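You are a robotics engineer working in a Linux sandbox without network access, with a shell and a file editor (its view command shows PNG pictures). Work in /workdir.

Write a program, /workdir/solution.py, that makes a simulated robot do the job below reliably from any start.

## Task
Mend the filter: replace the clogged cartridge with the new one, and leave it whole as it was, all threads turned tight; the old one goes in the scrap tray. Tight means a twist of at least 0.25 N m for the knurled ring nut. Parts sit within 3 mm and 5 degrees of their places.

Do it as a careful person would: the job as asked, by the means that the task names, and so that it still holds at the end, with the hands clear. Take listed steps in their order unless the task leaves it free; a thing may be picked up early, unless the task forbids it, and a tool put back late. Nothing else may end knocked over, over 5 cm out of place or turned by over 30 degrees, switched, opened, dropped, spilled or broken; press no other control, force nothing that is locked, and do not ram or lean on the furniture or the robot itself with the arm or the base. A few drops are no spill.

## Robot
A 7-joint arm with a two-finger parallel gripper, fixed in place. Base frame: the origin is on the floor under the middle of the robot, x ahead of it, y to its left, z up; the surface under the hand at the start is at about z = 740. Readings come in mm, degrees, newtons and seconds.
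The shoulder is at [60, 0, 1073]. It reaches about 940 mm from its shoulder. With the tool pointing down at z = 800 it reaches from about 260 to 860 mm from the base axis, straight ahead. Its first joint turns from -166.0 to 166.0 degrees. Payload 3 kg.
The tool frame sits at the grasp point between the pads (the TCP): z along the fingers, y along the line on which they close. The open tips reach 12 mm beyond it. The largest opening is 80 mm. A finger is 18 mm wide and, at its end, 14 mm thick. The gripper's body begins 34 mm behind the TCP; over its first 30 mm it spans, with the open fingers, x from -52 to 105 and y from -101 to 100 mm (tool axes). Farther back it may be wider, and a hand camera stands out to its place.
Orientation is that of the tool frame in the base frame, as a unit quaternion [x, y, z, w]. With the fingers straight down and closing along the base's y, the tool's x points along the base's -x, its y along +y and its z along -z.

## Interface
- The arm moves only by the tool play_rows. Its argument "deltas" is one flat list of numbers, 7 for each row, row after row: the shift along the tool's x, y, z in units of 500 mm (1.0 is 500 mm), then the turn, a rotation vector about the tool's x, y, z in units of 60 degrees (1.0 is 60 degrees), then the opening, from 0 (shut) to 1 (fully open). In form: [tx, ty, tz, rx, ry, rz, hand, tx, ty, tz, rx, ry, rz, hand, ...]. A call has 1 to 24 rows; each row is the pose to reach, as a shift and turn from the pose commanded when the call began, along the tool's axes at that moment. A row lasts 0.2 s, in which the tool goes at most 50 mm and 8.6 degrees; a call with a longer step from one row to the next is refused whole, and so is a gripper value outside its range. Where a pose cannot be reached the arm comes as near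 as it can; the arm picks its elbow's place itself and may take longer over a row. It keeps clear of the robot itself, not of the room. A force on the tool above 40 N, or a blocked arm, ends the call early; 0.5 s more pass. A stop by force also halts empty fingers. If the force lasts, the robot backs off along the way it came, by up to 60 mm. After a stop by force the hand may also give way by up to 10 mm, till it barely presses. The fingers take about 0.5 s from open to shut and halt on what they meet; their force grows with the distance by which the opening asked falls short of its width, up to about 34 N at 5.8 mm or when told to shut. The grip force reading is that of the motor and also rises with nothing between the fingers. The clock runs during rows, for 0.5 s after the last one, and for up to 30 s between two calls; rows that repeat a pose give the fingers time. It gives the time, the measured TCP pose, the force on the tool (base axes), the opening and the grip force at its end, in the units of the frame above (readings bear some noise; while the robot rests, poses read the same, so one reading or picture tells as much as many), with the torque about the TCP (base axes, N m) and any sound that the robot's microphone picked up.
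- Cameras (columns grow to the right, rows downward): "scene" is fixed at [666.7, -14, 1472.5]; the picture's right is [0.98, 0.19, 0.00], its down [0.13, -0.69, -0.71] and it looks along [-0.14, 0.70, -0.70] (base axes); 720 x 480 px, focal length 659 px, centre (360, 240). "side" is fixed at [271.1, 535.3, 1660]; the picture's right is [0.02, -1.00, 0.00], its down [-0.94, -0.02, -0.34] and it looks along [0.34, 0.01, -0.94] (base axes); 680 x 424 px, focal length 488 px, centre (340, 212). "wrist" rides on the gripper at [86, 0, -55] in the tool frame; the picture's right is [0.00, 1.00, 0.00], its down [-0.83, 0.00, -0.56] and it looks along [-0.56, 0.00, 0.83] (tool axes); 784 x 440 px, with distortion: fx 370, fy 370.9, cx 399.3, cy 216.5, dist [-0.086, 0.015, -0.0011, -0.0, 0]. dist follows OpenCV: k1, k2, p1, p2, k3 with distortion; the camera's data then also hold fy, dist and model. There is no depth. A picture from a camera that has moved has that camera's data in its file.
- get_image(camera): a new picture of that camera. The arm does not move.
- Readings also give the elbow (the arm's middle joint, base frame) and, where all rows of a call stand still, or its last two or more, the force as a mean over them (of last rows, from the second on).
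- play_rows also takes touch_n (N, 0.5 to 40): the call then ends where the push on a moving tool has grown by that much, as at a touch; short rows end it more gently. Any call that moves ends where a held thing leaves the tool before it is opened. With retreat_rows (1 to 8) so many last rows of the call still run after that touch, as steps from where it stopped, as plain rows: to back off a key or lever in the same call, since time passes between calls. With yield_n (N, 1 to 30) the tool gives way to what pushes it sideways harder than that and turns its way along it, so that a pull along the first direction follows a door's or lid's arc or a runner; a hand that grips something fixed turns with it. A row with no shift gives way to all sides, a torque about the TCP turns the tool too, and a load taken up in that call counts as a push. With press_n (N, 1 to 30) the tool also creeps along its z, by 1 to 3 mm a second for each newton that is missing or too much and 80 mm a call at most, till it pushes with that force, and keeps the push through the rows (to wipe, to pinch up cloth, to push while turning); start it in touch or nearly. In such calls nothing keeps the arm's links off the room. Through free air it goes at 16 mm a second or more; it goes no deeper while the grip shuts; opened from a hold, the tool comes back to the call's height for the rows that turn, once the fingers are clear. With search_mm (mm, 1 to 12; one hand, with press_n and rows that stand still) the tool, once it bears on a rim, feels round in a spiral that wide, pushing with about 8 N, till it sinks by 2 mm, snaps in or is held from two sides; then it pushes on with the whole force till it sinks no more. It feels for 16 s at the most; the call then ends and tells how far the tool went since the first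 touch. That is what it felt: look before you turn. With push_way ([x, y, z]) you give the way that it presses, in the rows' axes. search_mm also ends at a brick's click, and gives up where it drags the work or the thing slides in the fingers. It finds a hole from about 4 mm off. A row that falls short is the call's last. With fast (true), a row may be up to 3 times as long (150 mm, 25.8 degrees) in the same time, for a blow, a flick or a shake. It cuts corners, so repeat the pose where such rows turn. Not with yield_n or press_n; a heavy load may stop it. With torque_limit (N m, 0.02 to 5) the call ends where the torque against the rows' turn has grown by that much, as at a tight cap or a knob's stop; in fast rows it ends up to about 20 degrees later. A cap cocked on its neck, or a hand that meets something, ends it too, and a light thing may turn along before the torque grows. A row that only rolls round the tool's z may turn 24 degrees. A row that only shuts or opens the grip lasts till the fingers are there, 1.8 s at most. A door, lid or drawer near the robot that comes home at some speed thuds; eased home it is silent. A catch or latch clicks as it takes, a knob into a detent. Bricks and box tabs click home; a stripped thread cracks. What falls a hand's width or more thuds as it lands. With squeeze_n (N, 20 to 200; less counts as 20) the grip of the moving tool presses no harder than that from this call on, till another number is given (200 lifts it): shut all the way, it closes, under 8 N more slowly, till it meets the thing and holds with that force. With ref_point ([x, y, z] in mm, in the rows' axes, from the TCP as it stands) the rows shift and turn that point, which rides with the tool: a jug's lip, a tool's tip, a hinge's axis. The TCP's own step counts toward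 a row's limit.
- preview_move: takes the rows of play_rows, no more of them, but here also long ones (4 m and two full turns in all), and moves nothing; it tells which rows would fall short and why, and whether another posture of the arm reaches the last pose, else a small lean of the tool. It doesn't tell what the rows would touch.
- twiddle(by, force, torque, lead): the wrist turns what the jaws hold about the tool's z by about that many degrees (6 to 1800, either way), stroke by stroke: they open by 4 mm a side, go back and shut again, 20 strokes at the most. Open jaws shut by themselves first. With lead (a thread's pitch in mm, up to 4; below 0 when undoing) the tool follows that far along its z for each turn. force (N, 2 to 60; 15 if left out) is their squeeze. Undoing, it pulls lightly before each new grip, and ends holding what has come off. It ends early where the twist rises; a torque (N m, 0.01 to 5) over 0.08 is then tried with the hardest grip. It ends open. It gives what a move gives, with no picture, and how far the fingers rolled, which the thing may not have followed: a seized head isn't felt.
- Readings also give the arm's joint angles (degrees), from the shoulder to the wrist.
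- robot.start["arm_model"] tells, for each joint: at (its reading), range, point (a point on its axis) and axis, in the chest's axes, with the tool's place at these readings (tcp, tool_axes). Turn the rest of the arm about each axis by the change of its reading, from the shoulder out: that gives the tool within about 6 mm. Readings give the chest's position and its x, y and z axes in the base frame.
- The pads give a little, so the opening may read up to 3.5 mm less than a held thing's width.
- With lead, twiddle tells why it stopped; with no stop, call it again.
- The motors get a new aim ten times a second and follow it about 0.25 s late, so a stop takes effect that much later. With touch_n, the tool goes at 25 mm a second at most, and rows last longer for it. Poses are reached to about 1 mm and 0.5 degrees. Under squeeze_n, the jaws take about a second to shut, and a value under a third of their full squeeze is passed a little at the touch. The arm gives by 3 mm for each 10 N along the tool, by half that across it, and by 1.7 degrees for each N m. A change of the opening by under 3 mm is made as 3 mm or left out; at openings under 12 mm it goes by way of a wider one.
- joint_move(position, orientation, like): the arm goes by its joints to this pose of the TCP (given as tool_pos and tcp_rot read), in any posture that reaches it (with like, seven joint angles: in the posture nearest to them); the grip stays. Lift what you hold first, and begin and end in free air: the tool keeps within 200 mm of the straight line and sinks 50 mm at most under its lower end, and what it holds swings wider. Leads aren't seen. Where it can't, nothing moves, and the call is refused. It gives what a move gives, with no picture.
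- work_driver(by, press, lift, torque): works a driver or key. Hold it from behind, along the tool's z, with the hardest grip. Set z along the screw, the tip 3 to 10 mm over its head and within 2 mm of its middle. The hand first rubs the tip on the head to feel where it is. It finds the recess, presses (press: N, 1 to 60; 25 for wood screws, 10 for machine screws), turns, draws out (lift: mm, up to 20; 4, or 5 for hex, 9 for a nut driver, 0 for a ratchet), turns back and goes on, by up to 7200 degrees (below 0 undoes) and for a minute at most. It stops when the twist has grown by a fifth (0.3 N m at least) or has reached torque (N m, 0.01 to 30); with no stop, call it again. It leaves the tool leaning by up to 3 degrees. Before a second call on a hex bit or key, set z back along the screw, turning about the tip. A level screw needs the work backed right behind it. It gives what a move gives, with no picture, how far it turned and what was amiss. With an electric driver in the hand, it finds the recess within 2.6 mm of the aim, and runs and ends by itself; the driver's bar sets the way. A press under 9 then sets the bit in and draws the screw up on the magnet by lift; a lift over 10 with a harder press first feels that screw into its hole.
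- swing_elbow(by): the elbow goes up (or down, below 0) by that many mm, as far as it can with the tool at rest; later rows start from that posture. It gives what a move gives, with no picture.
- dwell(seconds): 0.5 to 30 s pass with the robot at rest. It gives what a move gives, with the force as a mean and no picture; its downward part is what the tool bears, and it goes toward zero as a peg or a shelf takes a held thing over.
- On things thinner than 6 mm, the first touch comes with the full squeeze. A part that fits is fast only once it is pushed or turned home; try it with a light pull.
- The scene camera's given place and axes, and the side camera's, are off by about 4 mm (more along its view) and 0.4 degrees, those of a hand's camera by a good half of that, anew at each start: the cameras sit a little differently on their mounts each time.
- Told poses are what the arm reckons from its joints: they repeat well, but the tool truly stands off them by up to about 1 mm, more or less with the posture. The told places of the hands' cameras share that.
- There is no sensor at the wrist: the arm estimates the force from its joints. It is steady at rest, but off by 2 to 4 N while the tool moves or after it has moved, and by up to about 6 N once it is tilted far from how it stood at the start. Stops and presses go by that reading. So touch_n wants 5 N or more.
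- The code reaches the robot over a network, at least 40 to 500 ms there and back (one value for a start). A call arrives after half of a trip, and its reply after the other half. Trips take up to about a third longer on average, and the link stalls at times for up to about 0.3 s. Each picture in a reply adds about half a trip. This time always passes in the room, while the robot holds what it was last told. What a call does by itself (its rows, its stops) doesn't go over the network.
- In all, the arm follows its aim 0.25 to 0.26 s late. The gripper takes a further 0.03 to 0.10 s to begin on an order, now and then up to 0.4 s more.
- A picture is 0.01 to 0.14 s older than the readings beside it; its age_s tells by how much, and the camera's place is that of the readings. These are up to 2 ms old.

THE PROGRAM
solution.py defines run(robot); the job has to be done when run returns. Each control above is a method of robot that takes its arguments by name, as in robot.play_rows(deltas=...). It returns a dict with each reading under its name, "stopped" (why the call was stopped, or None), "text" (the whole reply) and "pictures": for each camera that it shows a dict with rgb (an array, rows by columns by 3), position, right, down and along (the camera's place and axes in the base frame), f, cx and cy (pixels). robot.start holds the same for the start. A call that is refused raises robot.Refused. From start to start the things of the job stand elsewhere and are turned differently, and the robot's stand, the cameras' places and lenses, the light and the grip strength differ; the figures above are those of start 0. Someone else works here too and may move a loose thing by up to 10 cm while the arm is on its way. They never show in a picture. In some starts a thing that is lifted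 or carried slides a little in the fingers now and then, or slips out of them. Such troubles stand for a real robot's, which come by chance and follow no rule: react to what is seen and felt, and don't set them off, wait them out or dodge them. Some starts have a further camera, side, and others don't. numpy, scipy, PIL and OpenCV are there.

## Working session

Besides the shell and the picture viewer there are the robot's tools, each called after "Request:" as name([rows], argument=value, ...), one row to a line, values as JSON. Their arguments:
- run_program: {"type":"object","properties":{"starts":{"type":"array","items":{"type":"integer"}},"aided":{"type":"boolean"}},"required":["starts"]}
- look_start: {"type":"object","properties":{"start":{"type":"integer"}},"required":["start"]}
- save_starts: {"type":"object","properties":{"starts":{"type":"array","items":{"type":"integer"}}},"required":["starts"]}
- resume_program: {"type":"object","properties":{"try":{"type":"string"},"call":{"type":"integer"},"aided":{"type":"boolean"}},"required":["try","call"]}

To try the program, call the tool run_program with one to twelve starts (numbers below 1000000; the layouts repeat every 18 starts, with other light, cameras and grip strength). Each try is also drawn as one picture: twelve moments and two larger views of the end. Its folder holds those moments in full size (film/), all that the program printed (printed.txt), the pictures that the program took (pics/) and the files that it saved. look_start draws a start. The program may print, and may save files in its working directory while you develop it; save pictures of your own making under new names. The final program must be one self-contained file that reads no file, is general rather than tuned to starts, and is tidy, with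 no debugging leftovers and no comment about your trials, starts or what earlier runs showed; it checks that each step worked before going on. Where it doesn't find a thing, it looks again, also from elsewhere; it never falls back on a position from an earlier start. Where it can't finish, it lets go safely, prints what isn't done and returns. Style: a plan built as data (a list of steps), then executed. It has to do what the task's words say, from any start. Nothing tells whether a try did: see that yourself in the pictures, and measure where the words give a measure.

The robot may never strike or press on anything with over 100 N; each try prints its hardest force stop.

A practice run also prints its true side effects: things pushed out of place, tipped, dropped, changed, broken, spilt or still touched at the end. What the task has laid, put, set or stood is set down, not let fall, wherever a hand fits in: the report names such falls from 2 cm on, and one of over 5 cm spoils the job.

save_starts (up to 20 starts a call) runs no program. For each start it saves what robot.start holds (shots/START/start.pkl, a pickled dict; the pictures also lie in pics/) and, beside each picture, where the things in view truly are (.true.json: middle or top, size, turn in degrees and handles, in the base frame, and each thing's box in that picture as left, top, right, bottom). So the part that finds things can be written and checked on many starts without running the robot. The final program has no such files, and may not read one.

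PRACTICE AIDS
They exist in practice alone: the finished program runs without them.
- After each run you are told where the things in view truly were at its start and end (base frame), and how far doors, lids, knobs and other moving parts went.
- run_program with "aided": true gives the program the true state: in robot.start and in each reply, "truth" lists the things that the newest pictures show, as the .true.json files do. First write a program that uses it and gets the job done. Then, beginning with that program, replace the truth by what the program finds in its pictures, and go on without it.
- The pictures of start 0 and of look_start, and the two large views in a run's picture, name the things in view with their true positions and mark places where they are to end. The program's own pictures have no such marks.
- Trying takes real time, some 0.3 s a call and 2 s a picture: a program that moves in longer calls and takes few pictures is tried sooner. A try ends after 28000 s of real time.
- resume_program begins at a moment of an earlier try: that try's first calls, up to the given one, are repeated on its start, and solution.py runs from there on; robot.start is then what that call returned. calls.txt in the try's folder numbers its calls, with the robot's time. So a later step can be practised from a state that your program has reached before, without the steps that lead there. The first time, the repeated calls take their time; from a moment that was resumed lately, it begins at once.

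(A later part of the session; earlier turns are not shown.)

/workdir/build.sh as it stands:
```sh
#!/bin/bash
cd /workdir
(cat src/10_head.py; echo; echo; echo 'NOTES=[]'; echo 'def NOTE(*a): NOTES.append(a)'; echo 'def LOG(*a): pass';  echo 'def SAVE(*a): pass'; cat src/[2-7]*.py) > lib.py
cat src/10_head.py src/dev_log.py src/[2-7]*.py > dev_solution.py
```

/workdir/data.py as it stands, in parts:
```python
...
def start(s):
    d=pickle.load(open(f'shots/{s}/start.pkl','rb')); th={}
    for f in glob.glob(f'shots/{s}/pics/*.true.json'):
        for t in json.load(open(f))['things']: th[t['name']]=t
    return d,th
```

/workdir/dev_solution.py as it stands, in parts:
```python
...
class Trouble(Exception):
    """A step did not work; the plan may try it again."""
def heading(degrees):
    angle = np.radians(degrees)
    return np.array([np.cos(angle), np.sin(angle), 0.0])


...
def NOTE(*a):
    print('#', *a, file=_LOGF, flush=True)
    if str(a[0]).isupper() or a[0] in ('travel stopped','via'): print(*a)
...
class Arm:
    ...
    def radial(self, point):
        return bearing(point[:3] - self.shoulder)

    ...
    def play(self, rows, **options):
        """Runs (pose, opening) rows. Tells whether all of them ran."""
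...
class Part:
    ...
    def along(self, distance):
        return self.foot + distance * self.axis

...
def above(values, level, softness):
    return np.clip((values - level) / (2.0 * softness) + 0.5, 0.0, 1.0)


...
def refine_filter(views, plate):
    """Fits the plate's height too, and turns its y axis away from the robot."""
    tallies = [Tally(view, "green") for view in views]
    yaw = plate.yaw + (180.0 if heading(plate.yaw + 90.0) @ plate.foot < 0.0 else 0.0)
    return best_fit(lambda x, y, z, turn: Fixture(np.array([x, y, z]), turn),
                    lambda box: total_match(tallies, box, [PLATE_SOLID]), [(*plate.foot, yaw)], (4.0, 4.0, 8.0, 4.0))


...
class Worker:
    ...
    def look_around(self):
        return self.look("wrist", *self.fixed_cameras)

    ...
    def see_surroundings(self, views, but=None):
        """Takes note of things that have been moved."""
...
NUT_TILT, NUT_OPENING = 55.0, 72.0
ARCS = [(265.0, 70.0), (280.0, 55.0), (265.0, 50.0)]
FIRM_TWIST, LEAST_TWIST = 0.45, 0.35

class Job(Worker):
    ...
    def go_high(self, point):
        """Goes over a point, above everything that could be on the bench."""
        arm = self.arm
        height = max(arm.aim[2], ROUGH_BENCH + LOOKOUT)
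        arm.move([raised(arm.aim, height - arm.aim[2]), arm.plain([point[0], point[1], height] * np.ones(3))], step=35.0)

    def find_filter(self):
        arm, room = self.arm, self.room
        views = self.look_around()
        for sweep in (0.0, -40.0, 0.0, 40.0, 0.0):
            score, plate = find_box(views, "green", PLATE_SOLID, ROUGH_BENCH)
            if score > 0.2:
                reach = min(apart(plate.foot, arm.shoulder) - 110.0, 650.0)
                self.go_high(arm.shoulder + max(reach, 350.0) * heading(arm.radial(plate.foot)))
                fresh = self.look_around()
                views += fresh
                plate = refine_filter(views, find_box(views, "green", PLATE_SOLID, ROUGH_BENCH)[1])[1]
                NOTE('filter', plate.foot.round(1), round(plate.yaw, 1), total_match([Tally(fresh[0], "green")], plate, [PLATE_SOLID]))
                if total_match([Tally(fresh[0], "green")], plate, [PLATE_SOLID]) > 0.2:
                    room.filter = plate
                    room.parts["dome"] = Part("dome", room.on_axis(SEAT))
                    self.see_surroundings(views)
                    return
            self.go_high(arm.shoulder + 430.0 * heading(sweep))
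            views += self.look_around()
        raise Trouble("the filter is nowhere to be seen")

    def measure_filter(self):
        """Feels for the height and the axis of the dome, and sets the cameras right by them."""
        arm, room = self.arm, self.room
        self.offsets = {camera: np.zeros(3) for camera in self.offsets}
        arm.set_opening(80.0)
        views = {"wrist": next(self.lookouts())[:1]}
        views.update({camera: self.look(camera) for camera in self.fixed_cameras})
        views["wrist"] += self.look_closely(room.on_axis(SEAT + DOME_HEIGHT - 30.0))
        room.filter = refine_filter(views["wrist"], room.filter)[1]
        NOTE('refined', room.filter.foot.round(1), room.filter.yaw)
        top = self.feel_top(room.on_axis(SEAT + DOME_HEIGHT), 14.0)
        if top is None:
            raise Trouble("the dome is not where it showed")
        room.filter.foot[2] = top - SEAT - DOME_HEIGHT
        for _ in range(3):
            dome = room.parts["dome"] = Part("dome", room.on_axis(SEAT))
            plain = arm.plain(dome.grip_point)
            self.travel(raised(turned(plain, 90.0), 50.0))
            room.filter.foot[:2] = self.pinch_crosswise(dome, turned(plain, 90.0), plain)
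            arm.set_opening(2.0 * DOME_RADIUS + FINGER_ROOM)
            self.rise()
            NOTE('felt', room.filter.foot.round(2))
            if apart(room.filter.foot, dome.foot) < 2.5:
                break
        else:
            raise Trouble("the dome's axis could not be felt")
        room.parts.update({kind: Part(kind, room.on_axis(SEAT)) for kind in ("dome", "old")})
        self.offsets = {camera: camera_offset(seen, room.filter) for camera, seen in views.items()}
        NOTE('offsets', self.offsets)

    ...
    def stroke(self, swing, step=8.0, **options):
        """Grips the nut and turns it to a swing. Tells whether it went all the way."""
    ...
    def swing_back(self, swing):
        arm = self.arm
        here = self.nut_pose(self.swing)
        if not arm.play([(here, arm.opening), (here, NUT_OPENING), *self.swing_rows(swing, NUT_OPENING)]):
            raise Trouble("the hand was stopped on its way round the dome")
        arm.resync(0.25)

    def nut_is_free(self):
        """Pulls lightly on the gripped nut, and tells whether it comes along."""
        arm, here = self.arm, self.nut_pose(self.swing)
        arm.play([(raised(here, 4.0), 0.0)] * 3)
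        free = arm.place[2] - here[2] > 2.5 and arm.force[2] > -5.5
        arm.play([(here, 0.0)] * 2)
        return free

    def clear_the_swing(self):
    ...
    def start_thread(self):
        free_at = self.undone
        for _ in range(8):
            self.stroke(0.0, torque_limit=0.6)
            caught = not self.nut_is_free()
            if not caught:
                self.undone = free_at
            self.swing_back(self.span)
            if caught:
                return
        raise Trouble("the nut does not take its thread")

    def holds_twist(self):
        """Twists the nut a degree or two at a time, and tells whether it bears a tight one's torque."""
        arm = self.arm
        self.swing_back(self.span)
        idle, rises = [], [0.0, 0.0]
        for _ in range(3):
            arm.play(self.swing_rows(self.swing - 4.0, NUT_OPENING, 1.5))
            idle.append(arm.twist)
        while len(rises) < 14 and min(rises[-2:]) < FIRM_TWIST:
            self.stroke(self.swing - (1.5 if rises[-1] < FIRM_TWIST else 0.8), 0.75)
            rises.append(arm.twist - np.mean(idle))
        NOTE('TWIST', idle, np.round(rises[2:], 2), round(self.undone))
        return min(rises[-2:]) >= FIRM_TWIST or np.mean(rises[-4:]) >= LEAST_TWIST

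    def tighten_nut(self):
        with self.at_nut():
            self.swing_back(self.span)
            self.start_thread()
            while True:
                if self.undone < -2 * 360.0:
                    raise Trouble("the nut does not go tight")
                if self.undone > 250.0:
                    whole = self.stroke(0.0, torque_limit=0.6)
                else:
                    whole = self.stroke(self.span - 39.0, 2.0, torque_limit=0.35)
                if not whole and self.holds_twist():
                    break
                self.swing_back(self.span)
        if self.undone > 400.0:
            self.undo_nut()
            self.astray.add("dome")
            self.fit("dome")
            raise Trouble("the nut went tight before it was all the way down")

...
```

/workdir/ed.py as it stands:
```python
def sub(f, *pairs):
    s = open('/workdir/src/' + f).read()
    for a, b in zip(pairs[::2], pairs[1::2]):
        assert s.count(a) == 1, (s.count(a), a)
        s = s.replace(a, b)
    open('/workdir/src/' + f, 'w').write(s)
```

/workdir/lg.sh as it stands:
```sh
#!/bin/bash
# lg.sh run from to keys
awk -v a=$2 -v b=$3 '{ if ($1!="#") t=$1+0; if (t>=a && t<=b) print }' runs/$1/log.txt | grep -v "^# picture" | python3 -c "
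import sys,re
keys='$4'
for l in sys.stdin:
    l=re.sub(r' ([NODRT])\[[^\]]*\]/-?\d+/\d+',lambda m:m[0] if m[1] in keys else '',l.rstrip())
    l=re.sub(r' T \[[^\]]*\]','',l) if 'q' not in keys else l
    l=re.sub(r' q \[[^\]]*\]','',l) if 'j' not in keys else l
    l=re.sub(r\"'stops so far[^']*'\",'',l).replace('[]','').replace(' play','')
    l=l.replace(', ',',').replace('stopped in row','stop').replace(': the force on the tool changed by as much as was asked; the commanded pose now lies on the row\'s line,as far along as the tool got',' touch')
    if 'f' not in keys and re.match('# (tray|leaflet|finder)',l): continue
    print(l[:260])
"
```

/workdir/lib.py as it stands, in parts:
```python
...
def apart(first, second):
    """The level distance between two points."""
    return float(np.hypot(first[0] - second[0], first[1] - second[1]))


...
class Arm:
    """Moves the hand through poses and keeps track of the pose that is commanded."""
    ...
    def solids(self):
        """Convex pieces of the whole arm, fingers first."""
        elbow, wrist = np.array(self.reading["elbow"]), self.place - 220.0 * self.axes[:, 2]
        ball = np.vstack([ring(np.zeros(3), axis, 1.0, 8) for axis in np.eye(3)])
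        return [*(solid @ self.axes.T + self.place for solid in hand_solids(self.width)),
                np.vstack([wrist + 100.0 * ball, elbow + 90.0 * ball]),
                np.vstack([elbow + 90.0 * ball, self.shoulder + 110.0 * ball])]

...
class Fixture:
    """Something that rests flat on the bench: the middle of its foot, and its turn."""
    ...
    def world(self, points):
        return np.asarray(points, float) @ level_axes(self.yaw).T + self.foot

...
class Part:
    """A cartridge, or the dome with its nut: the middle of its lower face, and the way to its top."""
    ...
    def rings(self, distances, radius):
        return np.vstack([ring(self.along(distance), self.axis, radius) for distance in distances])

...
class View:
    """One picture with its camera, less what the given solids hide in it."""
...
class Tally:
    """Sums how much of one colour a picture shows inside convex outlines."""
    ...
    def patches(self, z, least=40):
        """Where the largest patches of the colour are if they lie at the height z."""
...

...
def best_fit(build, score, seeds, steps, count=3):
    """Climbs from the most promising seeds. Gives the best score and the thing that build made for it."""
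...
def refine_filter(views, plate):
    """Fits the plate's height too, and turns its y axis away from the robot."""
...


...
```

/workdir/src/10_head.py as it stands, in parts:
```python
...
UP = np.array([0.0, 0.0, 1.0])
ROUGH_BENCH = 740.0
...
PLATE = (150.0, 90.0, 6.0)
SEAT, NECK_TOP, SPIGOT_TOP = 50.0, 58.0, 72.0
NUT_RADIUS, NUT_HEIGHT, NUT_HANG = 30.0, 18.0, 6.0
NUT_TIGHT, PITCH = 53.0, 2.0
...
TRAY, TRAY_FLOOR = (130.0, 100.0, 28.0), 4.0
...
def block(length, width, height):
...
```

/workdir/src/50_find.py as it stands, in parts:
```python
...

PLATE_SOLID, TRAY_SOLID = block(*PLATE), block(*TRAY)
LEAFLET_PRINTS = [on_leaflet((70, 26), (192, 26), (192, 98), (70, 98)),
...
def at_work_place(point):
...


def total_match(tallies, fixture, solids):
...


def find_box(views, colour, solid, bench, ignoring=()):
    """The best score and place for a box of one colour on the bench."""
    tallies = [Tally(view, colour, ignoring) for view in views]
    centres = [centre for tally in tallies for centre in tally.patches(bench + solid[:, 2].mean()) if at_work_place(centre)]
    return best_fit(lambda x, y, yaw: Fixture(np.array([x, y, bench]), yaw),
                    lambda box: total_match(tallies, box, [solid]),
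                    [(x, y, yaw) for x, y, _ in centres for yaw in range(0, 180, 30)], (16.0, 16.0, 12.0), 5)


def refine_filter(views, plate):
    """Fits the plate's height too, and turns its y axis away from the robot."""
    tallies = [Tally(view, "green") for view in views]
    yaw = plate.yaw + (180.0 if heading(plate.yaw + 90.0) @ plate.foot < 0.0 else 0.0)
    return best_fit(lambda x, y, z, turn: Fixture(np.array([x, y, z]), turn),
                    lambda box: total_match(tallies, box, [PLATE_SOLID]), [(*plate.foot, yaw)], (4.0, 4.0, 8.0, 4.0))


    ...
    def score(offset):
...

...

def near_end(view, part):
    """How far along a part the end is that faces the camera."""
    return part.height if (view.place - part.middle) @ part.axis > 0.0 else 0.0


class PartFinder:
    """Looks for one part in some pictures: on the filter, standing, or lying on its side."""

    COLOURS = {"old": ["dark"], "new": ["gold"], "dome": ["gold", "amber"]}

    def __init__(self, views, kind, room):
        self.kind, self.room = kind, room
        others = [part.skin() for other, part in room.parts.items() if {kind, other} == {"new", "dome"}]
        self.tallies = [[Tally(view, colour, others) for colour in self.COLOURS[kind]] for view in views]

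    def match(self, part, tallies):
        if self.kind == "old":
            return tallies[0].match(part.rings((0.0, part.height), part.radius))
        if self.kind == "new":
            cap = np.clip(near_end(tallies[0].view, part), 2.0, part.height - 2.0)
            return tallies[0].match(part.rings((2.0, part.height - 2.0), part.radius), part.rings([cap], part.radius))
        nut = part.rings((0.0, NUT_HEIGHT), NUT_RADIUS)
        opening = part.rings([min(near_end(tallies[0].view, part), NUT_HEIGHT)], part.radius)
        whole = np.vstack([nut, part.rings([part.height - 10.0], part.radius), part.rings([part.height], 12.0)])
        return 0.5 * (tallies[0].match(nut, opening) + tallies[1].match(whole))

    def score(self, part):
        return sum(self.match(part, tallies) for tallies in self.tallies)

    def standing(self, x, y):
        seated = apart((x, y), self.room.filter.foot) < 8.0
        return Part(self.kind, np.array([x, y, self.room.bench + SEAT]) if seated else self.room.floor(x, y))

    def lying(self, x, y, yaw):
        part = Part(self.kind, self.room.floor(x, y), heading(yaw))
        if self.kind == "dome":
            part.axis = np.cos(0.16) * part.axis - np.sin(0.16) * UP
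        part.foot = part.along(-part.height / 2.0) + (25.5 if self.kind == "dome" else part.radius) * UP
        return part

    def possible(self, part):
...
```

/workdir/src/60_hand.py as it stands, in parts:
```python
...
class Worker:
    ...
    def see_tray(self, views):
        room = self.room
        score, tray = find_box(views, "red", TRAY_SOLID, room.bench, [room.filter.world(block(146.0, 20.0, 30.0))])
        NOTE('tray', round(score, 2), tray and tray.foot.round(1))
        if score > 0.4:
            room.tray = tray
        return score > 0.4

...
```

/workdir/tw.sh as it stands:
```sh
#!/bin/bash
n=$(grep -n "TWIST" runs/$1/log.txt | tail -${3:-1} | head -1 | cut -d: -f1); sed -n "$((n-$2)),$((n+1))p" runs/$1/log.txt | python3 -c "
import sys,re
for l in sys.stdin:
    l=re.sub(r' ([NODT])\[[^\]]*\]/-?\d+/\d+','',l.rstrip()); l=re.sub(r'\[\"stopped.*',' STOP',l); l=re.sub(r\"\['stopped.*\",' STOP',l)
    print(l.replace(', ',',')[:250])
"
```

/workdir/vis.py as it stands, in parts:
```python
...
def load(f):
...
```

```bash
cd /workdir && ./lg.sh 016_start10 305 350 DRj | cut -c1-260; ./tw.sh 016_start10 10
```

```text
305.8 [584.7,249.8,806.3,360.2,55.0] d [-1.7,-0.4,-0.0] F [-9.3,-2.0,-2.6] w 59.7 g 21.9 q [90,68,-57,137,0,-33,-107]  D[590,250,827]/-90/0 R[590,250,804]/-71/0
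307.0 [584.7,249.8,810.3,360.2,55.0] d [-1.6,-0.4,-3.7] F [-7.3,-1.6,-12.9] w 59.7 g 21.5 q [90,67,-57,137,0,-32,-107]  D[590,250,827]/-90/0 R[590,250,804]/-71/0
308.0 [584.7,249.8,806.3,360.2,55.0] d [-1.6,-0.4,0.3] F [-8.2,-2.1,-2.6] w 59.7 g 21.1 q [91,68,-57,137,0,-32,-107]  D[590,250,827]/-90/0 R[590,250,804]/-71/0
311.1 [588.6,255.4,806.3,290.2,55.0] d [-0.5,-0.2,-0.0] F [-1.0,0.1,-1.7] w 71.6 g 0.0 q [95,77,-64,103,17,57,-77]  D[590,250,827]/-90/0 R[590,250,804]/-71/0
314.5 [584.7,249.8,806.7,360.2,55.0] d [-0.9,-0.9,0.5] F [-5.4,-3.0,-2.2] w 59.7 g 21.5 q [90,68,-57,137,0,-33,-108]  D[590,250,827]/-90/0 R[590,250,804]/0/0
315.7 [584.7,249.8,810.7,360.2,55.0] d [-0.9,-0.9,-3.3] F [-2.7,-1.0,-12.1] w 59.7 g 21.4 q [90,67,-57,137,0,-33,-108]  D[590,250,827]/-90/0 R[590,250,804]/0/0
316.8 [584.7,249.8,806.7,360.2,55.0] d [-0.9,-0.9,0.7] F [-3.6,-1.4,-2.1] w 59.7 g 21.6 q [90,67,-57,137,0,-33,-108]  D[590,250,827]/-90/0 R[590,250,804]/0/0
319.8 [588.6,255.4,806.7,290.2,55.0] d [0.1,0.1,0.2] F [0.3,-1.4,-1.6] w 71.8 g 0.1 q [94,77,-64,103,17,57,-77]  D[590,250,827]/-90/0 R[590,250,804]/0/0
323.4 [584.7,249.8,807.1,360.2,55.0] d [-1.5,-0.7,0.5] F [-3.1,-2.0,-2.4] w 59.4 g 21.3 q [90,67,-57,137,0,-32,-108]  D[590,250,827]/-90/0 R[590,250,804]/70/0
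324.6 [584.7,249.8,811.1,360.2,55.0] d [-1.4,-0.6,-3.4] F [-2.2,-1.4,-10.6] w 59.4 g 21.2 q [90,67,-57,137,0,-32,-108]  D[590,250,827]/-90/0 R[590,250,804]/70/0
325.7 [584.7,249.8,807.1,360.2,55.0] d [-1.5,-0.7,0.5] F [-2.3,-2.1,-2.5] w 59.4 g 21.6 q [90,67,-57,137,0,-32,-108]  D[590,250,827]/-90/0 R[590,250,804]/70/0
328.7 [588.6,255.4,807.1,290.2,55.0] d [0.4,-0.1,0.2] F [-0.9,0.7,-1.5] w 71.6 g 0.1 q [94,77,-64,103,16,57,-77]  D[590,250,827]/-90/0 R[590,250,804]/70/0
332.7 [584.7,249.8,807.5,360.2,55.0] d [-1.0,-0.5,0.4] F [-5.2,-1.0,-0.5] w 59.4 g 21.1 q [90,67,-57,137,1,-32,-109]  D[590,250,827]/-90/0 R[590,250,805]/141/1
333.9 [584.7,249.8,811.5,360.2,55.0] d [0.3,0.1,-0.5] F [-1.2,0.5,-3.0] w 59.4 g 22.1 q [90,67,-57,137,0,-32,-109]  D[591,250,827]/-90/0 R[592,251,808]/141/1
334.9 [584.7,249.8,807.5,360.2,55.0] d [-0.0,-0.5,1.3] F [-0.3,-0.3,-3.3] w 59.4 g 22.4 q [90,67,-57,137,1,-32,-109]  D[591,250,827]/-98/0 R[590,250,805]/148/2 [,'stop 2: the force on the tool passed its limit at 40 N (the readings are from after the stop); th
# free 2030.0
337.9 [588.6,255.4,807.5,290.2,55.0] d [-0.3,0.7,0.5] F [0.7,-0.9,-1.5] w 72.6 g 0.0 q [96,79,-66,104,21,56,-80]  D[591,250,827]/-98/0 R[590,250,804]/148/0 
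339.0 [588.6,255.6,807.6,290.2,55.0] d [-0.2,0.1,0.4] F [0.7,-1.3,-1.5] w 72.6 g 0.0 q [96,79,-66,104,21,56,-80]  D[591,250,827]/-98/0 R[590,250,804]/148/0 
341.0 [573.4,296.7,907.5,290.2,55.0] d [0.2,0.6,0.1] F [1.2,-1.8,-2.0] w 72.6 g 0.1 q [102,72,-73,103,17,65,-82]  D[591,250,827]/-98/0 R[590,250,804]/148/0 
343.3 elbow [573.4,296.7,907.5,290.2,55.0] d [0.5,0.2,0.4] F [-0.8,-0.1,-1.8] w 72.6 g 0.1 q [54,34,-12,101,-43,76,-44]  D[591,250,827]/-98/0 R[590,250,804]/148/0 ['out of reach,approached as far as the arm can: row 1',]
# step set the dome and its nut aside
# take dome [590.7 249.8 843.2 205.2   0. ]
347.6 [590.7,249.8,913.2,205.2,0.0] d [0.4,-0.5,0.2] F [-0.4,0.6,-2.1] w 72.6 g 0.1 q [38,18,-13,118,6,43,-3]  D[591,250,827]/-98/0 R[590,250,804]/148/0 
348.8 [590.9,249.5,913.3,205.2,0.0] d [0.2,-0.1,0.1] F [-0.4,0.6,-1.8] w 66.4 g 0.0 q [38,18,-13,118,6,43,-3]  D[591,250,827]/-98/0 R[590,250,804]/148/0 
349.8 [590.7,249.8,888.2,205.2,0.0] d [-0.3,0.4,0.6] F [-1.3,0.7,-0.1] w 66.4 g 0.1 q [37,21,-12,119,6,40,-4]  D[591,250,827]/-98/0 R[590,250,804]/148/0 
898.2 play [585.5,252.8,796.6,330.2,55.0] d [-0.5,-0.6,0.3] F [-2.3,-2.8,-3.0] T [-0.28,-0.22,-0.01] w 59.4 g 21.7 q [84,51,-53,123,-65,16,-38]  R[590,250,794]/-13/0 ['stops so far: 1,the hardest at 40 N']
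# TWIST [-0.17,-0.17,-0.22] [-0.    0.05  0.23 -0.02  0.17  0.2   0.29  0.19  0.23  0.21  0.15  0.18] 80
900.6 play [584.7,249.8,796.6,360.2,55.0] d [0.1,0.6,0.3] F [-0.6,0.4,-2.5] T [0.23,-0.31,-0.19] w 72.4 g 0.1 q [75,44,-44,120,-145,17,14]  R[590,250,794]/-14/0 ['stops so far: 1,the hardest at 40 N']
905.1 play [586.0,253.6,796.4,321.2,55.0] d [0.3,-2.7,0.3] F [1.2,-2.7,-4.1] T [0.25,-0.45,0.15] w 58.6 g 21.5 q [86,53,-56,123,-75,11,-30] {'torque_limit': 0.35} R[590,250,793]/-37/0 ['stops so far: 1,the hardest at 40 N','stopped in row 19: the tor
907.2 play [584.7,249.8,796.5,360.2,55.0] d [-1.0,0.7,0.2] F [-0.7,0.1,-3.4] T [0.25,-0.27,-0.25] w 71.8 g 0.0 q [75,44,-45,120,-146,18,15]  R[590,250,793]/-37/0 ['stops so far: 1,the hardest at 40 N']
908.4 play [584.7,250.2,796.5,356.2,55.0] d [-0.1,-0.2,-0.1] F [-0.8,0.6,-3.1] T [0.14,-0.31,-0.14] w 71.8 g 0.1 q [78,46,-48,119,-138,15,12]  R[590,250,793]/-37/0 ['stops so far: 1,the hardest at 40 N']
909.6 play [584.8,250.6,796.5,352.2,55.0] d [-0.4,-0.3,-0.2] F [-1.2,0.7,-3.5] T [0.1,-0.47,-0.15] w 71.8 g 0.1 q [81,50,-52,118,-130,11,10]  R[590,250,793]/-37/0 ['stops so far: 1,the hardest at 40 N']
910.8 play [584.8,251.0,796.5,348.2,55.0] d [-0.0,0.3,-0.3] F [-0.8,1.6,-3.4] T [0.14,-0.45,-0.19] w 71.8 g 0.1 q [85,54,-56,117,-120,6,5]  R[590,250,793]/-37/0 ['stops so far: 1,the hardest at 40 N']
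912.9 play [584.9,251.2,796.5,346.7,55.0] d [-0.5,-1.1,-0.5] F [-2.7,-3.6,-2.4] T [0.42,-0.54,0.31] w 59.7 g 21.0 q [86,56,-58,117,-116,5,4]  R[590,250,793]/-38/0 ['stops so far: 1,the hardest at 40 N']
913.9 play [584.9,251.3,796.5,345.9,55.0] d [-0.5,-1.1,-0.6] F [-2.5,-3.9,-2.9] T [0.35,-0.66,0.48] w 59.7 g 21.5 q [87,57,-59,117,-113,4,2]  R[590,250,793]/-39/0 ['stops so far: 1,the hardest at 40 N']
# TWIST [-0.14,-0.15,-0.19] [0.47 0.64] 52
916.7 play [588.6,255.4,796.5,290.2,55.0] d [-0.4,-0.0,-0.4] F [-1.5,-2.5,-1.9] T [0.0,-0.13,0.42] w 71.8 g 0.0 q [71,51,-36,103,-27,57,-49]  R[590,250,793]/-39/0 ['stops so far: 1,the hardest at 40 N']
```

```bash
cd /workdir && python3 - <<'EOF'
from ed import sub
s=open('src/50_find.py').read()
a=s.index('def find_box'); b=s.index('def refine_filter')
s=s[:a]+'''def near_end(view, part):
    """How far along a part the end is that faces the camera."""
    return part.height if (view.place - part.middle) @ part.axis > 0.0 else 0.0


def part_tallies(view, kind, ignoring=()):
    return [Tally(view, colour, ignoring) for colour in PART_COLOURS[kind]]


def part_match(part, tallies):
    """How well one picture bears a part out."""
    if part.kind == "old":
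        return tallies[0].match(part.rings((0.0, part.height), part.radius))
    if part.kind == "new":
        cap = np.clip(near_end(tallies[0].view, part), 2.0, part.height - 2.0)
        return tallies[0].match(part.rings((2.0, part.height - 2.0), part.radius), part.rings([cap], part.radius))
    nut = part.rings((0.0, NUT_HEIGHT), NUT_RADIUS)
    opening = part.rings([min(near_end(tallies[0].view, part), NUT_HEIGHT)], part.radius)
    whole = np.vstack([nut, part.rings([part.height - 10.0], part.radius), part.rings([part.height], 12.0)])
    return 0.5 * (tallies[0].match(nut, opening) + tallies[1].match(whole))


def find_fixture(score, centres, bench):
    """The best score and place for something that rests on the bench near one of the centres."""
    spots = {(20.0 * round(centre[0] / 20.0), 20.0 * round(centre[1] / 20.0)) for centre in centres if at_work_place(centre)}
    return best_fit(lambda x, y, yaw: Fixture(np.array([x, y, bench]), yaw), score,
                    [(x, y, yaw) for x, y in spots for yaw in range(0, 180, 30)], (16.0, 16.0, 12.0), 6)


def find_tray(views, plate):
    tallies = [Tally(view, "red", [plate.world(block(146.0, 20.0, 30.0))]) for view in views]
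    centres = [centre for tally in tallies for centre in tally.patches(plate.foot[2] + TRAY[2] / 2.0)]
    return find_fixture(lambda tray: total_match(tallies, tray, [TRAY_SOLID]), centres, plate.foot[2])


def filter_matches(views):
    """A function that tells how well the pictures bear out the plate, and the dome, of a whole filter."""
    plates, domes = [Tally(view, "green") for view in views], [part_tallies(view, "dome") for view in views]

    def matches(plate):
        dome = Part("dome", plate.foot + SEAT * UP)
        return total_match(plates, plate, [PLATE_SOLID]), sum(part_match(dome, tallies) for tallies in domes)

    return matches


def find_whole_filter(views):
    matches = filter_matches(views)
    centres = [centre for view in views for colour, height in (("gold", NUT_TIGHT), ("green", PLATE[2]))
               for centre in Tally(view, colour).patches(ROUGH_BENCH + height)]
    return find_fixture(lambda plate: sum(matches(plate)), centres, ROUGH_BENCH)


'''+s[b:]
a=s.rindex('def near_end'); b=s.index('class PartFinder')
s=s[:a]+s[b:]
a=s.index('    def match(self, part, tallies)'); b=s.index('    def score(self, part)')
s=s[:a]+s[b:]
open('src/50_find.py','w').write(s)
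sub('50_find.py',
'''    COLOURS = {"old": ["dark"], "new": ["gold"], "dome": ["gold", "amber"]}

''','',
'''[[Tally(view, colour, others) for colour in self.COLOURS[kind]] for view in views]''','''[part_tallies(view, kind, others) for view in views]''',
'self.match(part, tallies) for','part_match(part, tallies) for',
'''PLATE_SOLID, TRAY_SOLID =''','''PART_COLOURS = {"old": ["dark"], "new": ["gold"], "dome": ["gold", "amber"]}
PLATE_SOLID, TRAY_SOLID =''')
sub('60_hand.py','''find_box(views, "red", TRAY_SOLID, room.bench, [room.filter.world(block(146.0, 20.0, 30.0))])''','''find_tray(views, room.filter)''')
EOF
./build.sh; cat data.py | head -40; ls runs | tr '\n' ' '
```

```text
import pickle,json,glob,numpy as np
def start(s):
    d=pickle.load(open(f'shots/{s}/start.pkl','rb')); th={}
    for f in glob.glob(f'shots/{s}/pics/*.true.json'):
        for t in json.load(open(f))['things']: th[t['name']]=t
    return d,th
002_start4 003_start4 004_start4 005_start4 006_start4 007_start4 008_start4 009_start4 010_start0 010_start1 010_start12 011_start10 011_start11 011_start12 011_start13 011_start16 011_start2 011_start3 011_start5 011_start6 011_start7 011_start8 011_start9 013_start4 014_start4 015_start12 015_start2 015_start4 015_start6 016_start0 016_start1 016_start10 016_start14 016_start15 016_start16 016_start6 016_start9 tmp 
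```

```bash
cd /workdir && cat > t_filter.py <<'EOF'
import sys,glob,time,pickle,numpy as np
from multiprocessing import Pool
import lib, data
from lib import *
class FakeRobot: pass
def arm_of(read):
    a=Arm.__new__(Arm); a.reading=read; a.shoulder=np.array([60.,0,1073]); return a
def mkview(pic,cam,read):
    so=arm_of(read).solids()
    return View(pic, so[:4] if cam=='wrist' else so)
def shot(s):
    d,th=data.start(s); out=[]
    T=th['filter dome']; c=np.array(T['centre'])
    for cams in (['wrist','scene','side'],['wrist','scene']):
        views=[mkview(d['pictures'][k],k,d) for k in cams if k in d['pictures']]
        t=time.process_time(); sc,pl=find_whole_filter(views); t=time.process_time()-t
        out.append('%d cams sc %.2f err %5.1f yaw %4.0f t %.1f'%(len(views),sc,apart(pl.foot,c),(pl.yaw-T['yaw']+90)%180-90,t))
    return 'shot %2d '%s+' | '.join(out)
def runf(r):
    fs=sorted(glob.glob(r+'/p0*.pkl'))[:6]; D=[pickle.load(open(f,'rb')) for f in fs]
    T=[t for d in D for t in d['truth'] or [] if t['name']=='filter dome'][0]; c=np.array(T['centre'])
    views=[mkview(d['pic'],d['cam'],d['read']) for d in D]
    t=time.process_time(); sc,pl=find_whole_filter(views); t=time.process_time()-t
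    tr=Fixture(np.array([c[0],c[1],740.]),T['yaw'])
    return '%s sc %.2f err %5.1f yaw %4.0f t %.1f'%(r,sc,apart(pl.foot,c),(pl.yaw-T['yaw']+90)%180-90,t)+' fresh %s truth %s'%(np.round(filter_matches(views[3:4])(pl),2),np.round(filter_matches(views[3:4])(tr),2))
if __name__=='__main__':
    with Pool(4) as p:
        for l in p.imap(shot,range(38)): print(l)
        for l in p.imap(runf,sorted(glob.glob('runs/01[5-9]_*'))): print(l)
EOF
nproc; python3 t_filter.py
```

```text
2
shot  0 3 cams sc 2.40 err   4.0 yaw   -1 t 1.4 | 2 cams sc 1.64 err   1.4 yaw    0 t 0.9
shot  1 3 cams sc 2.22 err   4.5 yaw    0 t 1.2 | 2 cams sc 1.63 err   4.0 yaw    0 t 0.7
shot  2 3 cams sc 1.86 err   7.2 yaw    0 t 1.2 | 2 cams sc 1.27 err   8.6 yaw    1 t 1.0
shot  3 3 cams sc 2.32 err   2.0 yaw    1 t 1.4 | 2 cams sc 1.76 err   1.0 yaw    2 t 1.0
shot  4 3 cams sc 1.78 err   2.0 yaw   -1 t 1.4 | 2 cams sc 1.28 err   5.0 yaw   -3 t 0.7
shot  5 3 cams sc 1.58 err   3.6 yaw    1 t 1.4 | 2 cams sc 0.83 err   4.5 yaw    2 t 0.9
shot  6 3 cams sc 1.99 err   4.1 yaw    1 t 1.4 | 2 cams sc 1.31 err   6.0 yaw   -1 t 0.8
shot  7 3 cams sc 2.32 err   0.0 yaw   -2 t 1.4 | 2 cams sc 1.68 err   2.0 yaw   -2 t 0.9
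shot  8 3 cams sc 1.88 err   2.8 yaw   -1 t 1.2 | 2 cams sc 1.40 err   2.8 yaw   -3 t 0.8
shot  9 3 cams sc 1.99 err   3.6 yaw   -1 t 1.4 | 2 cams sc 1.55 err   9.4 yaw    1 t 0.8
shot 10 3 cams sc 1.76 err   2.2 yaw    0 t 1.5 | 2 cams sc 1.20 err   4.5 yaw    0 t 0.8
shot 11 3 cams sc 2.13 err   3.2 yaw    0 t 1.3 | 2 cams sc 1.44 err   4.5 yaw    0 t 0.8
shot 12 3 cams sc 2.19 err   0.0 yaw    0 t 1.3 | 2 cams sc 1.51 err   2.2 yaw    0 t 0.8
shot 13 3 cams sc 2.18 err   3.6 yaw    0 t 1.3 | 2 cams sc 1.63 err   5.0 yaw    2 t 1.0
shot 14 3 cams sc 2.44 err   7.1 yaw    0 t 1.2 | 2 cams sc 1.70 err   6.4 yaw    0 t 0.7
shot 15 3 cams sc 1.87 err   5.8 yaw   -3 t 1.2 | 2 cams sc 1.55 err  10.0 yaw   -1 t 0.7
shot 16 3 cams sc 2.08 err   3.2 yaw    1 t 1.3 | 2 cams sc 1.30 err   2.8 yaw    3 t 0.8
shot 17 3 cams sc 2.24 err   0.0 yaw    0 t 1.2 | 2 cams sc 1.58 err   2.2 yaw    1 t 0.8
shot 18 3 cams sc 1.64 err   3.2 yaw   -1 t 1.4 | 2 cams sc 1.31 err   6.3 yaw   -1 t 0.7
shot 19 3 cams sc 2.29 err   3.6 yaw    0 t 1.2 | 2 cams sc 1.68 err   5.8 yaw    0 t 0.7
shot 20 3 cams sc 1.97 err   2.2 yaw    1 t 1.2 | 2 cams sc 1.45 err   5.0 yaw   -2 t 0.7
shot 21 3 cams sc 1.25 err   8.5 yaw   -1 t 1.5 | 2 cams sc 0.94 err  10.2 yaw    1 t 0.7
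shot 22 3 cams sc 1.94 err   1.0 yaw   -2 t 1.2 | 2 cams sc 1.65 err   4.0 yaw    0 t 0.5
shot 23 3 cams sc 2.28 err   4.0 yaw   -1 t 1.0 | 2 cams sc 1.60 err   4.1 yaw   -2 t 0.7
shot 24 3 cams sc 1.26 err   7.3 yaw   -2 t 1.0 | 2 cams sc 0.97 err  13.0 yaw    1 t 0.6
shot 25 3 cams sc 2.10 err   1.4 yaw    1 t 1.2 | 2 cams sc 1.50 err   0.0 yaw    0 t 0.7
shot 26 3 cams sc 2.10 err   3.6 yaw    0 t 1.2 | 2 cams sc 1.37 err   3.6 yaw    0 t 0.9
shot 27 3 cams sc 2.26 err   2.2 yaw    0 t 1.3 | 2 cams sc 1.62 err   5.1 yaw    1 t 0.8
shot 28 3 cams sc 2.23 err   1.0 yaw    0 t 1.2 | 2 cams sc 1.46 err   0.0 yaw    0 t 0.8
shot 29 3 cams sc 2.10 err   5.0 yaw    1 t 1.3 | 2 cams sc 1.58 err   7.8 yaw    0 t 0.7
shot 30 3 cams sc 1.84 err   4.2 yaw   -2 t 1.3 | 2 cams sc 1.46 err   2.8 yaw   -1 t 0.8
shot 31 3 cams sc 1.88 err   2.2 yaw    4 t 1.3 | 2 cams sc 1.37 err   3.6 yaw    2 t 0.8
shot 32 3 cams sc 2.04 err   1.0 yaw    1 t 1.2 | 2 cams sc 1.38 err   1.4 yaw    2 t 0.7
shot 33 3 cams sc 1.73 err   4.5 yaw    3 t 1.1 | 2 cams sc 1.36 err   2.0 yaw    2 t 0.7
shot 34 3 cams sc 2.19 err   0.0 yaw    0 t 1.4 | 2 cams sc 1.48 err   1.4 yaw    0 t 0.8
shot 35 3 cams sc 2.08 err   3.2 yaw   -1 t 1.3 | 2 cams sc 1.40 err   2.2 yaw   -2 t 0.8
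shot 36 3 cams sc 1.62 err   7.2 yaw    0 t 1.3 | 2 cams sc 1.02 err  15.2 yaw   -7 t 0.8
shot 37 3 cams sc 2.29 err   2.0 yaw    0 t 1.1 | 2 cams sc 1.55 err   1.4 yaw    2 t 0.8
runs/015_start12 sc 3.70 err   1.0 yaw    0 t 2.2 fresh [0.33 0.42] truth [0.33 0.42]
runs/015_start2 sc 3.21 err   6.4 yaw    0 t 2.7 fresh [0.3  0.38] truth [0.31 0.42]
runs/015_start4 sc 2.99 err   2.8 yaw    0 t 2.8 fresh [0.32 0.44] truth [0.31 0.43]
runs/015_start6 sc 3.23 err   4.1 yaw   -1 t 2.8 fresh [0.29 0.36] truth [0.32 0.43]
runs/016_start0 sc 3.98 err   4.0 yaw   -2 t 2.8 fresh [0.3  0.42] truth [0.29 0.42]
runs/016_start1 sc 3.76 err   4.1 yaw    0 t 2.2 fresh [0.32 0.45] truth [0.27 0.35]
runs/016_start10 sc 3.53 err   2.2 yaw   -1 t 2.7 fresh [0.22 0.41] truth [0.25 0.45]
runs/016_start14 sc 4.08 err   6.4 yaw    0 t 2.6 fresh [0.31 0.46] truth [0.28 0.4 ]
runs/016_start15 sc 3.23 err   7.8 yaw   -2 t 2.5 fresh [0.29 0.43] truth [0.28 0.39]
runs/016_start16 sc 3.15 err   2.2 yaw    0 t 2.5 fresh [0.34 0.43] truth [0.35 0.47]
runs/016_start6 sc 3.20 err   4.1 yaw   -1 t 2.7 fresh [0.29 0.33] truth [0.33 0.4 ]
runs/016_start9 sc 3.42 err   4.2 yaw    1 t 2.5 fresh [0.29 0.45] truth [0.29 0.41]
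```

```bash
cd /workdir && cat > t_ref.py <<'EOF'
from t_filter import *
for r in sorted(glob.glob('runs/01[5-9]_*')):
    fs=sorted(glob.glob(r+'/p0*.pkl'))[:14]; D=[pickle.load(open(f,'rb')) for f in fs]
    T=[t for d in D for t in d['truth'] or [] if t['name']=='filter dome'][0]; c=np.array(T['centre']); tr=np.array([c[0],c[1],740.])
    views=[mkview(d['pic'],d['cam'],d['read']) for d in D]
    sc,pl=find_whole_filter(views[:6])
    o=[]
    for vs in (views[:6],[v for v,d in zip(views[6:],D[6:]) if d['cam']=='wrist'][:3]):
        a=refine_filter(vs,pl)[1]
        m=filter_matches(vs)
        b=best_fit(lambda x, y, z, turn: Fixture(np.array([x, y, z]), turn), lambda p:sum(m(p)), [(*pl.foot,pl.yaw)], (4.,4.,8.,4.))[1]
        o+=[(a.foot-tr).round(1),(b.foot-tr).round(1),(np.array(m(b))/len(vs)).round(2)]
    print(r[5:],*o, [np.round(filter_matches([v])(b),2).tolist() for v in vs[1:]])
EOF
python3 t_ref.py
```

```text
015_start12 [ 1.  -0.8  0. ] [ 0.5 -0.5  1. ] [0.26 0.36] [ 1.2  0.  -2. ] [ 0.5 -0.8  0. ] [0.32 0.46] [[0.34, 0.49], [0.28, 0.45]]
015_start2 [-0.5  3.  -8. ] [-1.   2.5 -8. ] [0.25 0.37] [ 0.2  0.5 -3. ] [ 0.   0.8 -2.5] [0.33 0.49] [[0.35, 0.5], [0.31, 0.51]]
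015_start4 [-2.  -2.5  0. ] [ 1.8 -1.5 -7. ] [0.24 0.3 ] [-3.   0.   2.5] [-2.2 -0.8  3. ] [0.29 0.43] [[0.31, 0.48], [0.24, 0.36]]
015_start6 [ 4.2 -1.5 -5. ] [ 5.  -3.5 -9.5] [0.24 0.36] [1.  1.8 0. ] [-1.5  3.2  0. ] [0.22 0.29] [[0.34, 0.43], [0.32, 0.44]]
016_start0 [-0.5  4.   0. ] [ 0.2  4.5 -4. ] [0.28 0.4 ] [-0.8  2.2 -2. ] [-2.2  2.5  0. ] [0.3  0.47] [[0.34, 0.47], [0.23, 0.46]]
016_start1 [-2.8 -0.5 -2. ] [-3.5 -1.  -2. ] [0.24 0.39] [-2.5  0.5 -3.5] [-2.2  0.  -2. ] [0.25 0.51] [[0.12, 0.49], [0.34, 0.52]]
016_start10 [  6.   1. -16.] [  4.5   1.5 -12.5] [0.27 0.47] [-1. -2. -6.] [-0.5 -1.5 -7. ] [0.31 0.5 ] [[0.3, 0.51], [0.3, 0.44]]
016_start14 [-3.5 -3.8  3. ] [-3.8 -4.5  0. ] [0.24 0.44] [-1.2 -3.  -2. ] [-1. -3. -2.] [0.33 0.5 ] [[0.33, 0.51], [0.32, 0.5]]
016_start15 [-6.8 -5.   7. ] [-6.5 -5.8  2. ] [0.19 0.35] [-2.5 -2.8 -0.5] [-1.5 -1.2 -3.5] [0.15 0.15] [[0.32, 0.46], [0.0, 0.0]]
016_start16 [-0.8  2.2  1. ] [0.8 2.2 0. ] [0.22 0.31] [ 0.  -0.5  0. ] [ 0.  -0.5  0.5] [0.33 0.48] [[0.34, 0.51], [0.32, 0.48]]
016_start6 [ 4.5 -1.2 -4. ] [  5.   -3.8 -10. ] [0.24 0.36] [ 1.5  1.  -2. ] [ 0.   0.8 -4. ] [0.22 0.29] [[0.34, 0.42], [0.32, 0.45]]
016_start9 [-3. -1.  0.] [-2.8 -1.5 -4. ] [0.21 0.39] [-1.  -2.8 -0.5] [-1.8 -2.5 -1. ] [0.13 0.15] [[0.3, 0.46], [0.0, 0.0]]
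```

```bash
cd /workdir && python3 - <<'EOF'
from ed import sub
sub('50_find.py',
'''def find_whole_filter(views):
''','''def shows_filter(views, plate):
    plate_match, dome_match = filter_matches(views)(plate)
    NOTE('shows', plate_match / len(views), dome_match / len(views))
    return plate_match > 0.12 * len(views) and dome_match > 0.24 * len(views)


def find_whole_filter(views):
''')
s=open('src/70_job.py').read()
a=s.index('    def find_filter'); b=s.index('    def measure_filter')
s=s[:a]+'''    def find_filter(self):
        """Finds the filter in any picture, and makes sure of it from right above."""
        arm, room = self.arm, self.room
        views = self.look_around()
        for sweep in (0.0, -40.0, 40.0, 0.0):
            score, plate = find_whole_filter(views)
            if score > 0.4:
                reach = np.clip(apart(plate.foot, arm.shoulder) - 110.0, 350.0, 650.0)
                self.go_high(arm.shoulder + reach * heading(arm.radial(plate.foot)))
                views = self.look_around() + views
                plate = refine_filter(views, find_whole_filter(views)[1])
                NOTE('filter', plate.foot.round(1), round(plate.yaw, 1))
                if shows_filter(views[:1], plate):
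                    plate.foot[2] = max(plate.foot[2], ROUGH_BENCH)
                    room.filter, room.parts = plate, {"dome": Part("dome", plate.foot + SEAT * UP)}
                    self.see_surroundings(views)
                    return
            self.go_high(arm.shoulder + 430.0 * heading(sweep))
            views += self.look_around()
        raise Trouble("the filter is nowhere to be seen")

'''+s[b:]
open('src/70_job.py','w').write(s)
sub('50_find.py','''(4.0, 4.0, 8.0, 4.0))
''','''(4.0, 4.0, 8.0, 4.0))[1]
''')
sub('70_job.py',
'''        room.filter = refine_filter(views["wrist"], room.filter)[1]
        NOTE('refined', room.filter.foot.round(1), room.filter.yaw)
''','''        room.filter = refine_filter(views["wrist"], room.filter)
        NOTE('refined', room.filter.foot.round(1), room.filter.yaw)
        if not shows_filter(views["wrist"], room.filter):
            self.find_filter()
            raise Trouble("the filter looked different from close by")
''',
'''        """Pulls lightly on the gripped nut, and tells whether it comes along."""
''','''        """Pulls lightly on the gripped nut, and tells whether it comes along; if so, it is let go."""
''',
'''        arm.play([(here, 0.0)] * 2)
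        return free
''','''        arm.play([(arm.aim, NUT_OPENING) if free else (here, 0.0)] * 2)
        return free
''',
'''    def holds_twist(self):
        """Twists the nut a degree or two at a time, and tells whether it bears a tight one's torque."""
        arm = self.arm
        self.swing_back(self.span)
''','''    def holds_twist(self, swing):
        """Twists the nut a degree or two at a time, and tells whether it bears a tight one's torque."""
        arm = self.arm
        self.swing_back(swing)
''',
'''self.swing - 4.0, NUT''','''self.swing - 3.0, NUT''',
'''            self.swing_back(self.span)
            self.start_thread()
            while True:
                if self.undone < -2 * 360.0:
                    raise Trouble("the nut does not go tight")
                if self.undone > 250.0:
                    whole = self.stroke(0.0, torque_limit=0.6)
                else:
                    whole = self.stroke(self.span - 39.0, 2.0, torque_limit=0.35)
                if not whole and self.holds_twist():
                    break
                self.swing_back(self.span)
''','''            self.start_thread()
            while True:
                if self.undone < -2 * 360.0:
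                    raise Trouble("the nut does not go tight")
                near_seat = self.undone < 250.0
                self.swing_back(SLOW_SPAN if near_seat else self.span)
                whole = self.stroke(0.0, 2.0, torque_limit=0.35) if near_seat else self.stroke(0.0, torque_limit=0.7)
                if (not whole or self.undone < -60.0) and self.holds_twist(SLOW_SPAN) and self.holds_twist(SLOW_SPAN - 7.0):
                    break
''',
'''            self.stroke(0.0, torque_limit=0.6)
            caught = not self.nut_is_free()
            if not caught:
                self.undone = free_at
            self.swing_back(self.span)
            if caught:
                return
''','''            self.swing_back(self.span)
            self.stroke(0.0, torque_limit=0.7)
            if not self.nut_is_free():
                return
            self.undone = free_at
''',
'''FIRM_TWIST, LEAST''','''SLOW_SPAN = 39.0
FIRM_TWIST, LEAST''')
EOF
sed -n '/def nut_is_free/,/def clear_the/p;/def start_thread/,/# The parts/p' src/70_job.py; ./build.sh; cp dev_solution.py solution.py
```

```text
    def nut_is_free(self):
        """Pulls lightly on the gripped nut, and tells whether it comes along; if so, it is let go."""
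        arm, here = self.arm, self.nut_pose(self.swing)
        arm.play([(raised(here, 4.0), 0.0)] * 3)
        free = arm.place[2] - here[2] > 2.5 and arm.force[2] > -5.5
        arm.play([(arm.aim, NUT_OPENING) if free else (here, 0.0)] * 2)
        return free

    def clear_the_swing(self):
    def start_thread(self):
        free_at = self.undone
        for _ in range(8):
            self.swing_back(self.span)
            self.stroke(0.0, torque_limit=0.7)
            if not self.nut_is_free():
                return
            self.undone = free_at
        raise Trouble("the nut does not take its thread")

    def holds_twist(self, swing):
        """Twists the nut a degree or two at a time, and tells whether it bears a tight one's torque."""
        arm = self.arm
        self.swing_back(swing)
        idle, rises = [], [0.0, 0.0]
        for _ in range(3):
            arm.play(self.swing_rows(self.swing - 3.0, NUT_OPENING, 1.5))
            idle.append(arm.twist)
        while len(rises) < 14 and min(rises[-2:]) < FIRM_TWIST:
            self.stroke(self.swing - (1.5 if rises[-1] < FIRM_TWIST else 0.8), 0.75)
            rises.append(arm.twist - np.mean(idle))
        NOTE('TWIST', idle, np.round(rises[2:], 2), round(self.undone))
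        return min(rises[-2:]) >= FIRM_TWIST or np.mean(rises[-4:]) >= LEAST_TWIST

    def tighten_nut(self):
        with self.at_nut():
            self.start_thread()
            while True:
                if self.undone < -2 * 360.0:
                    raise Trouble("the nut does not go tight")
                near_seat = self.undone < 250.0
                self.swing_back(SLOW_SPAN if near_seat else self.span)
                whole = self.stroke(0.0, 2.0, torque_limit=0.35) if near_seat else self.stroke(0.0, torque_limit=0.7)
                if (not whole or self.undone < -60.0) and self.holds_twist(SLOW_SPAN) and self.holds_twist(SLOW_SPAN - 7.0):
                    break
        if self.undone > 400.0:
            self.undo_nut()
            self.astray.add("dome")
            self.fit("dome")
            raise Trouble("the nut went tight before it was all the way down")

    # The parts
```

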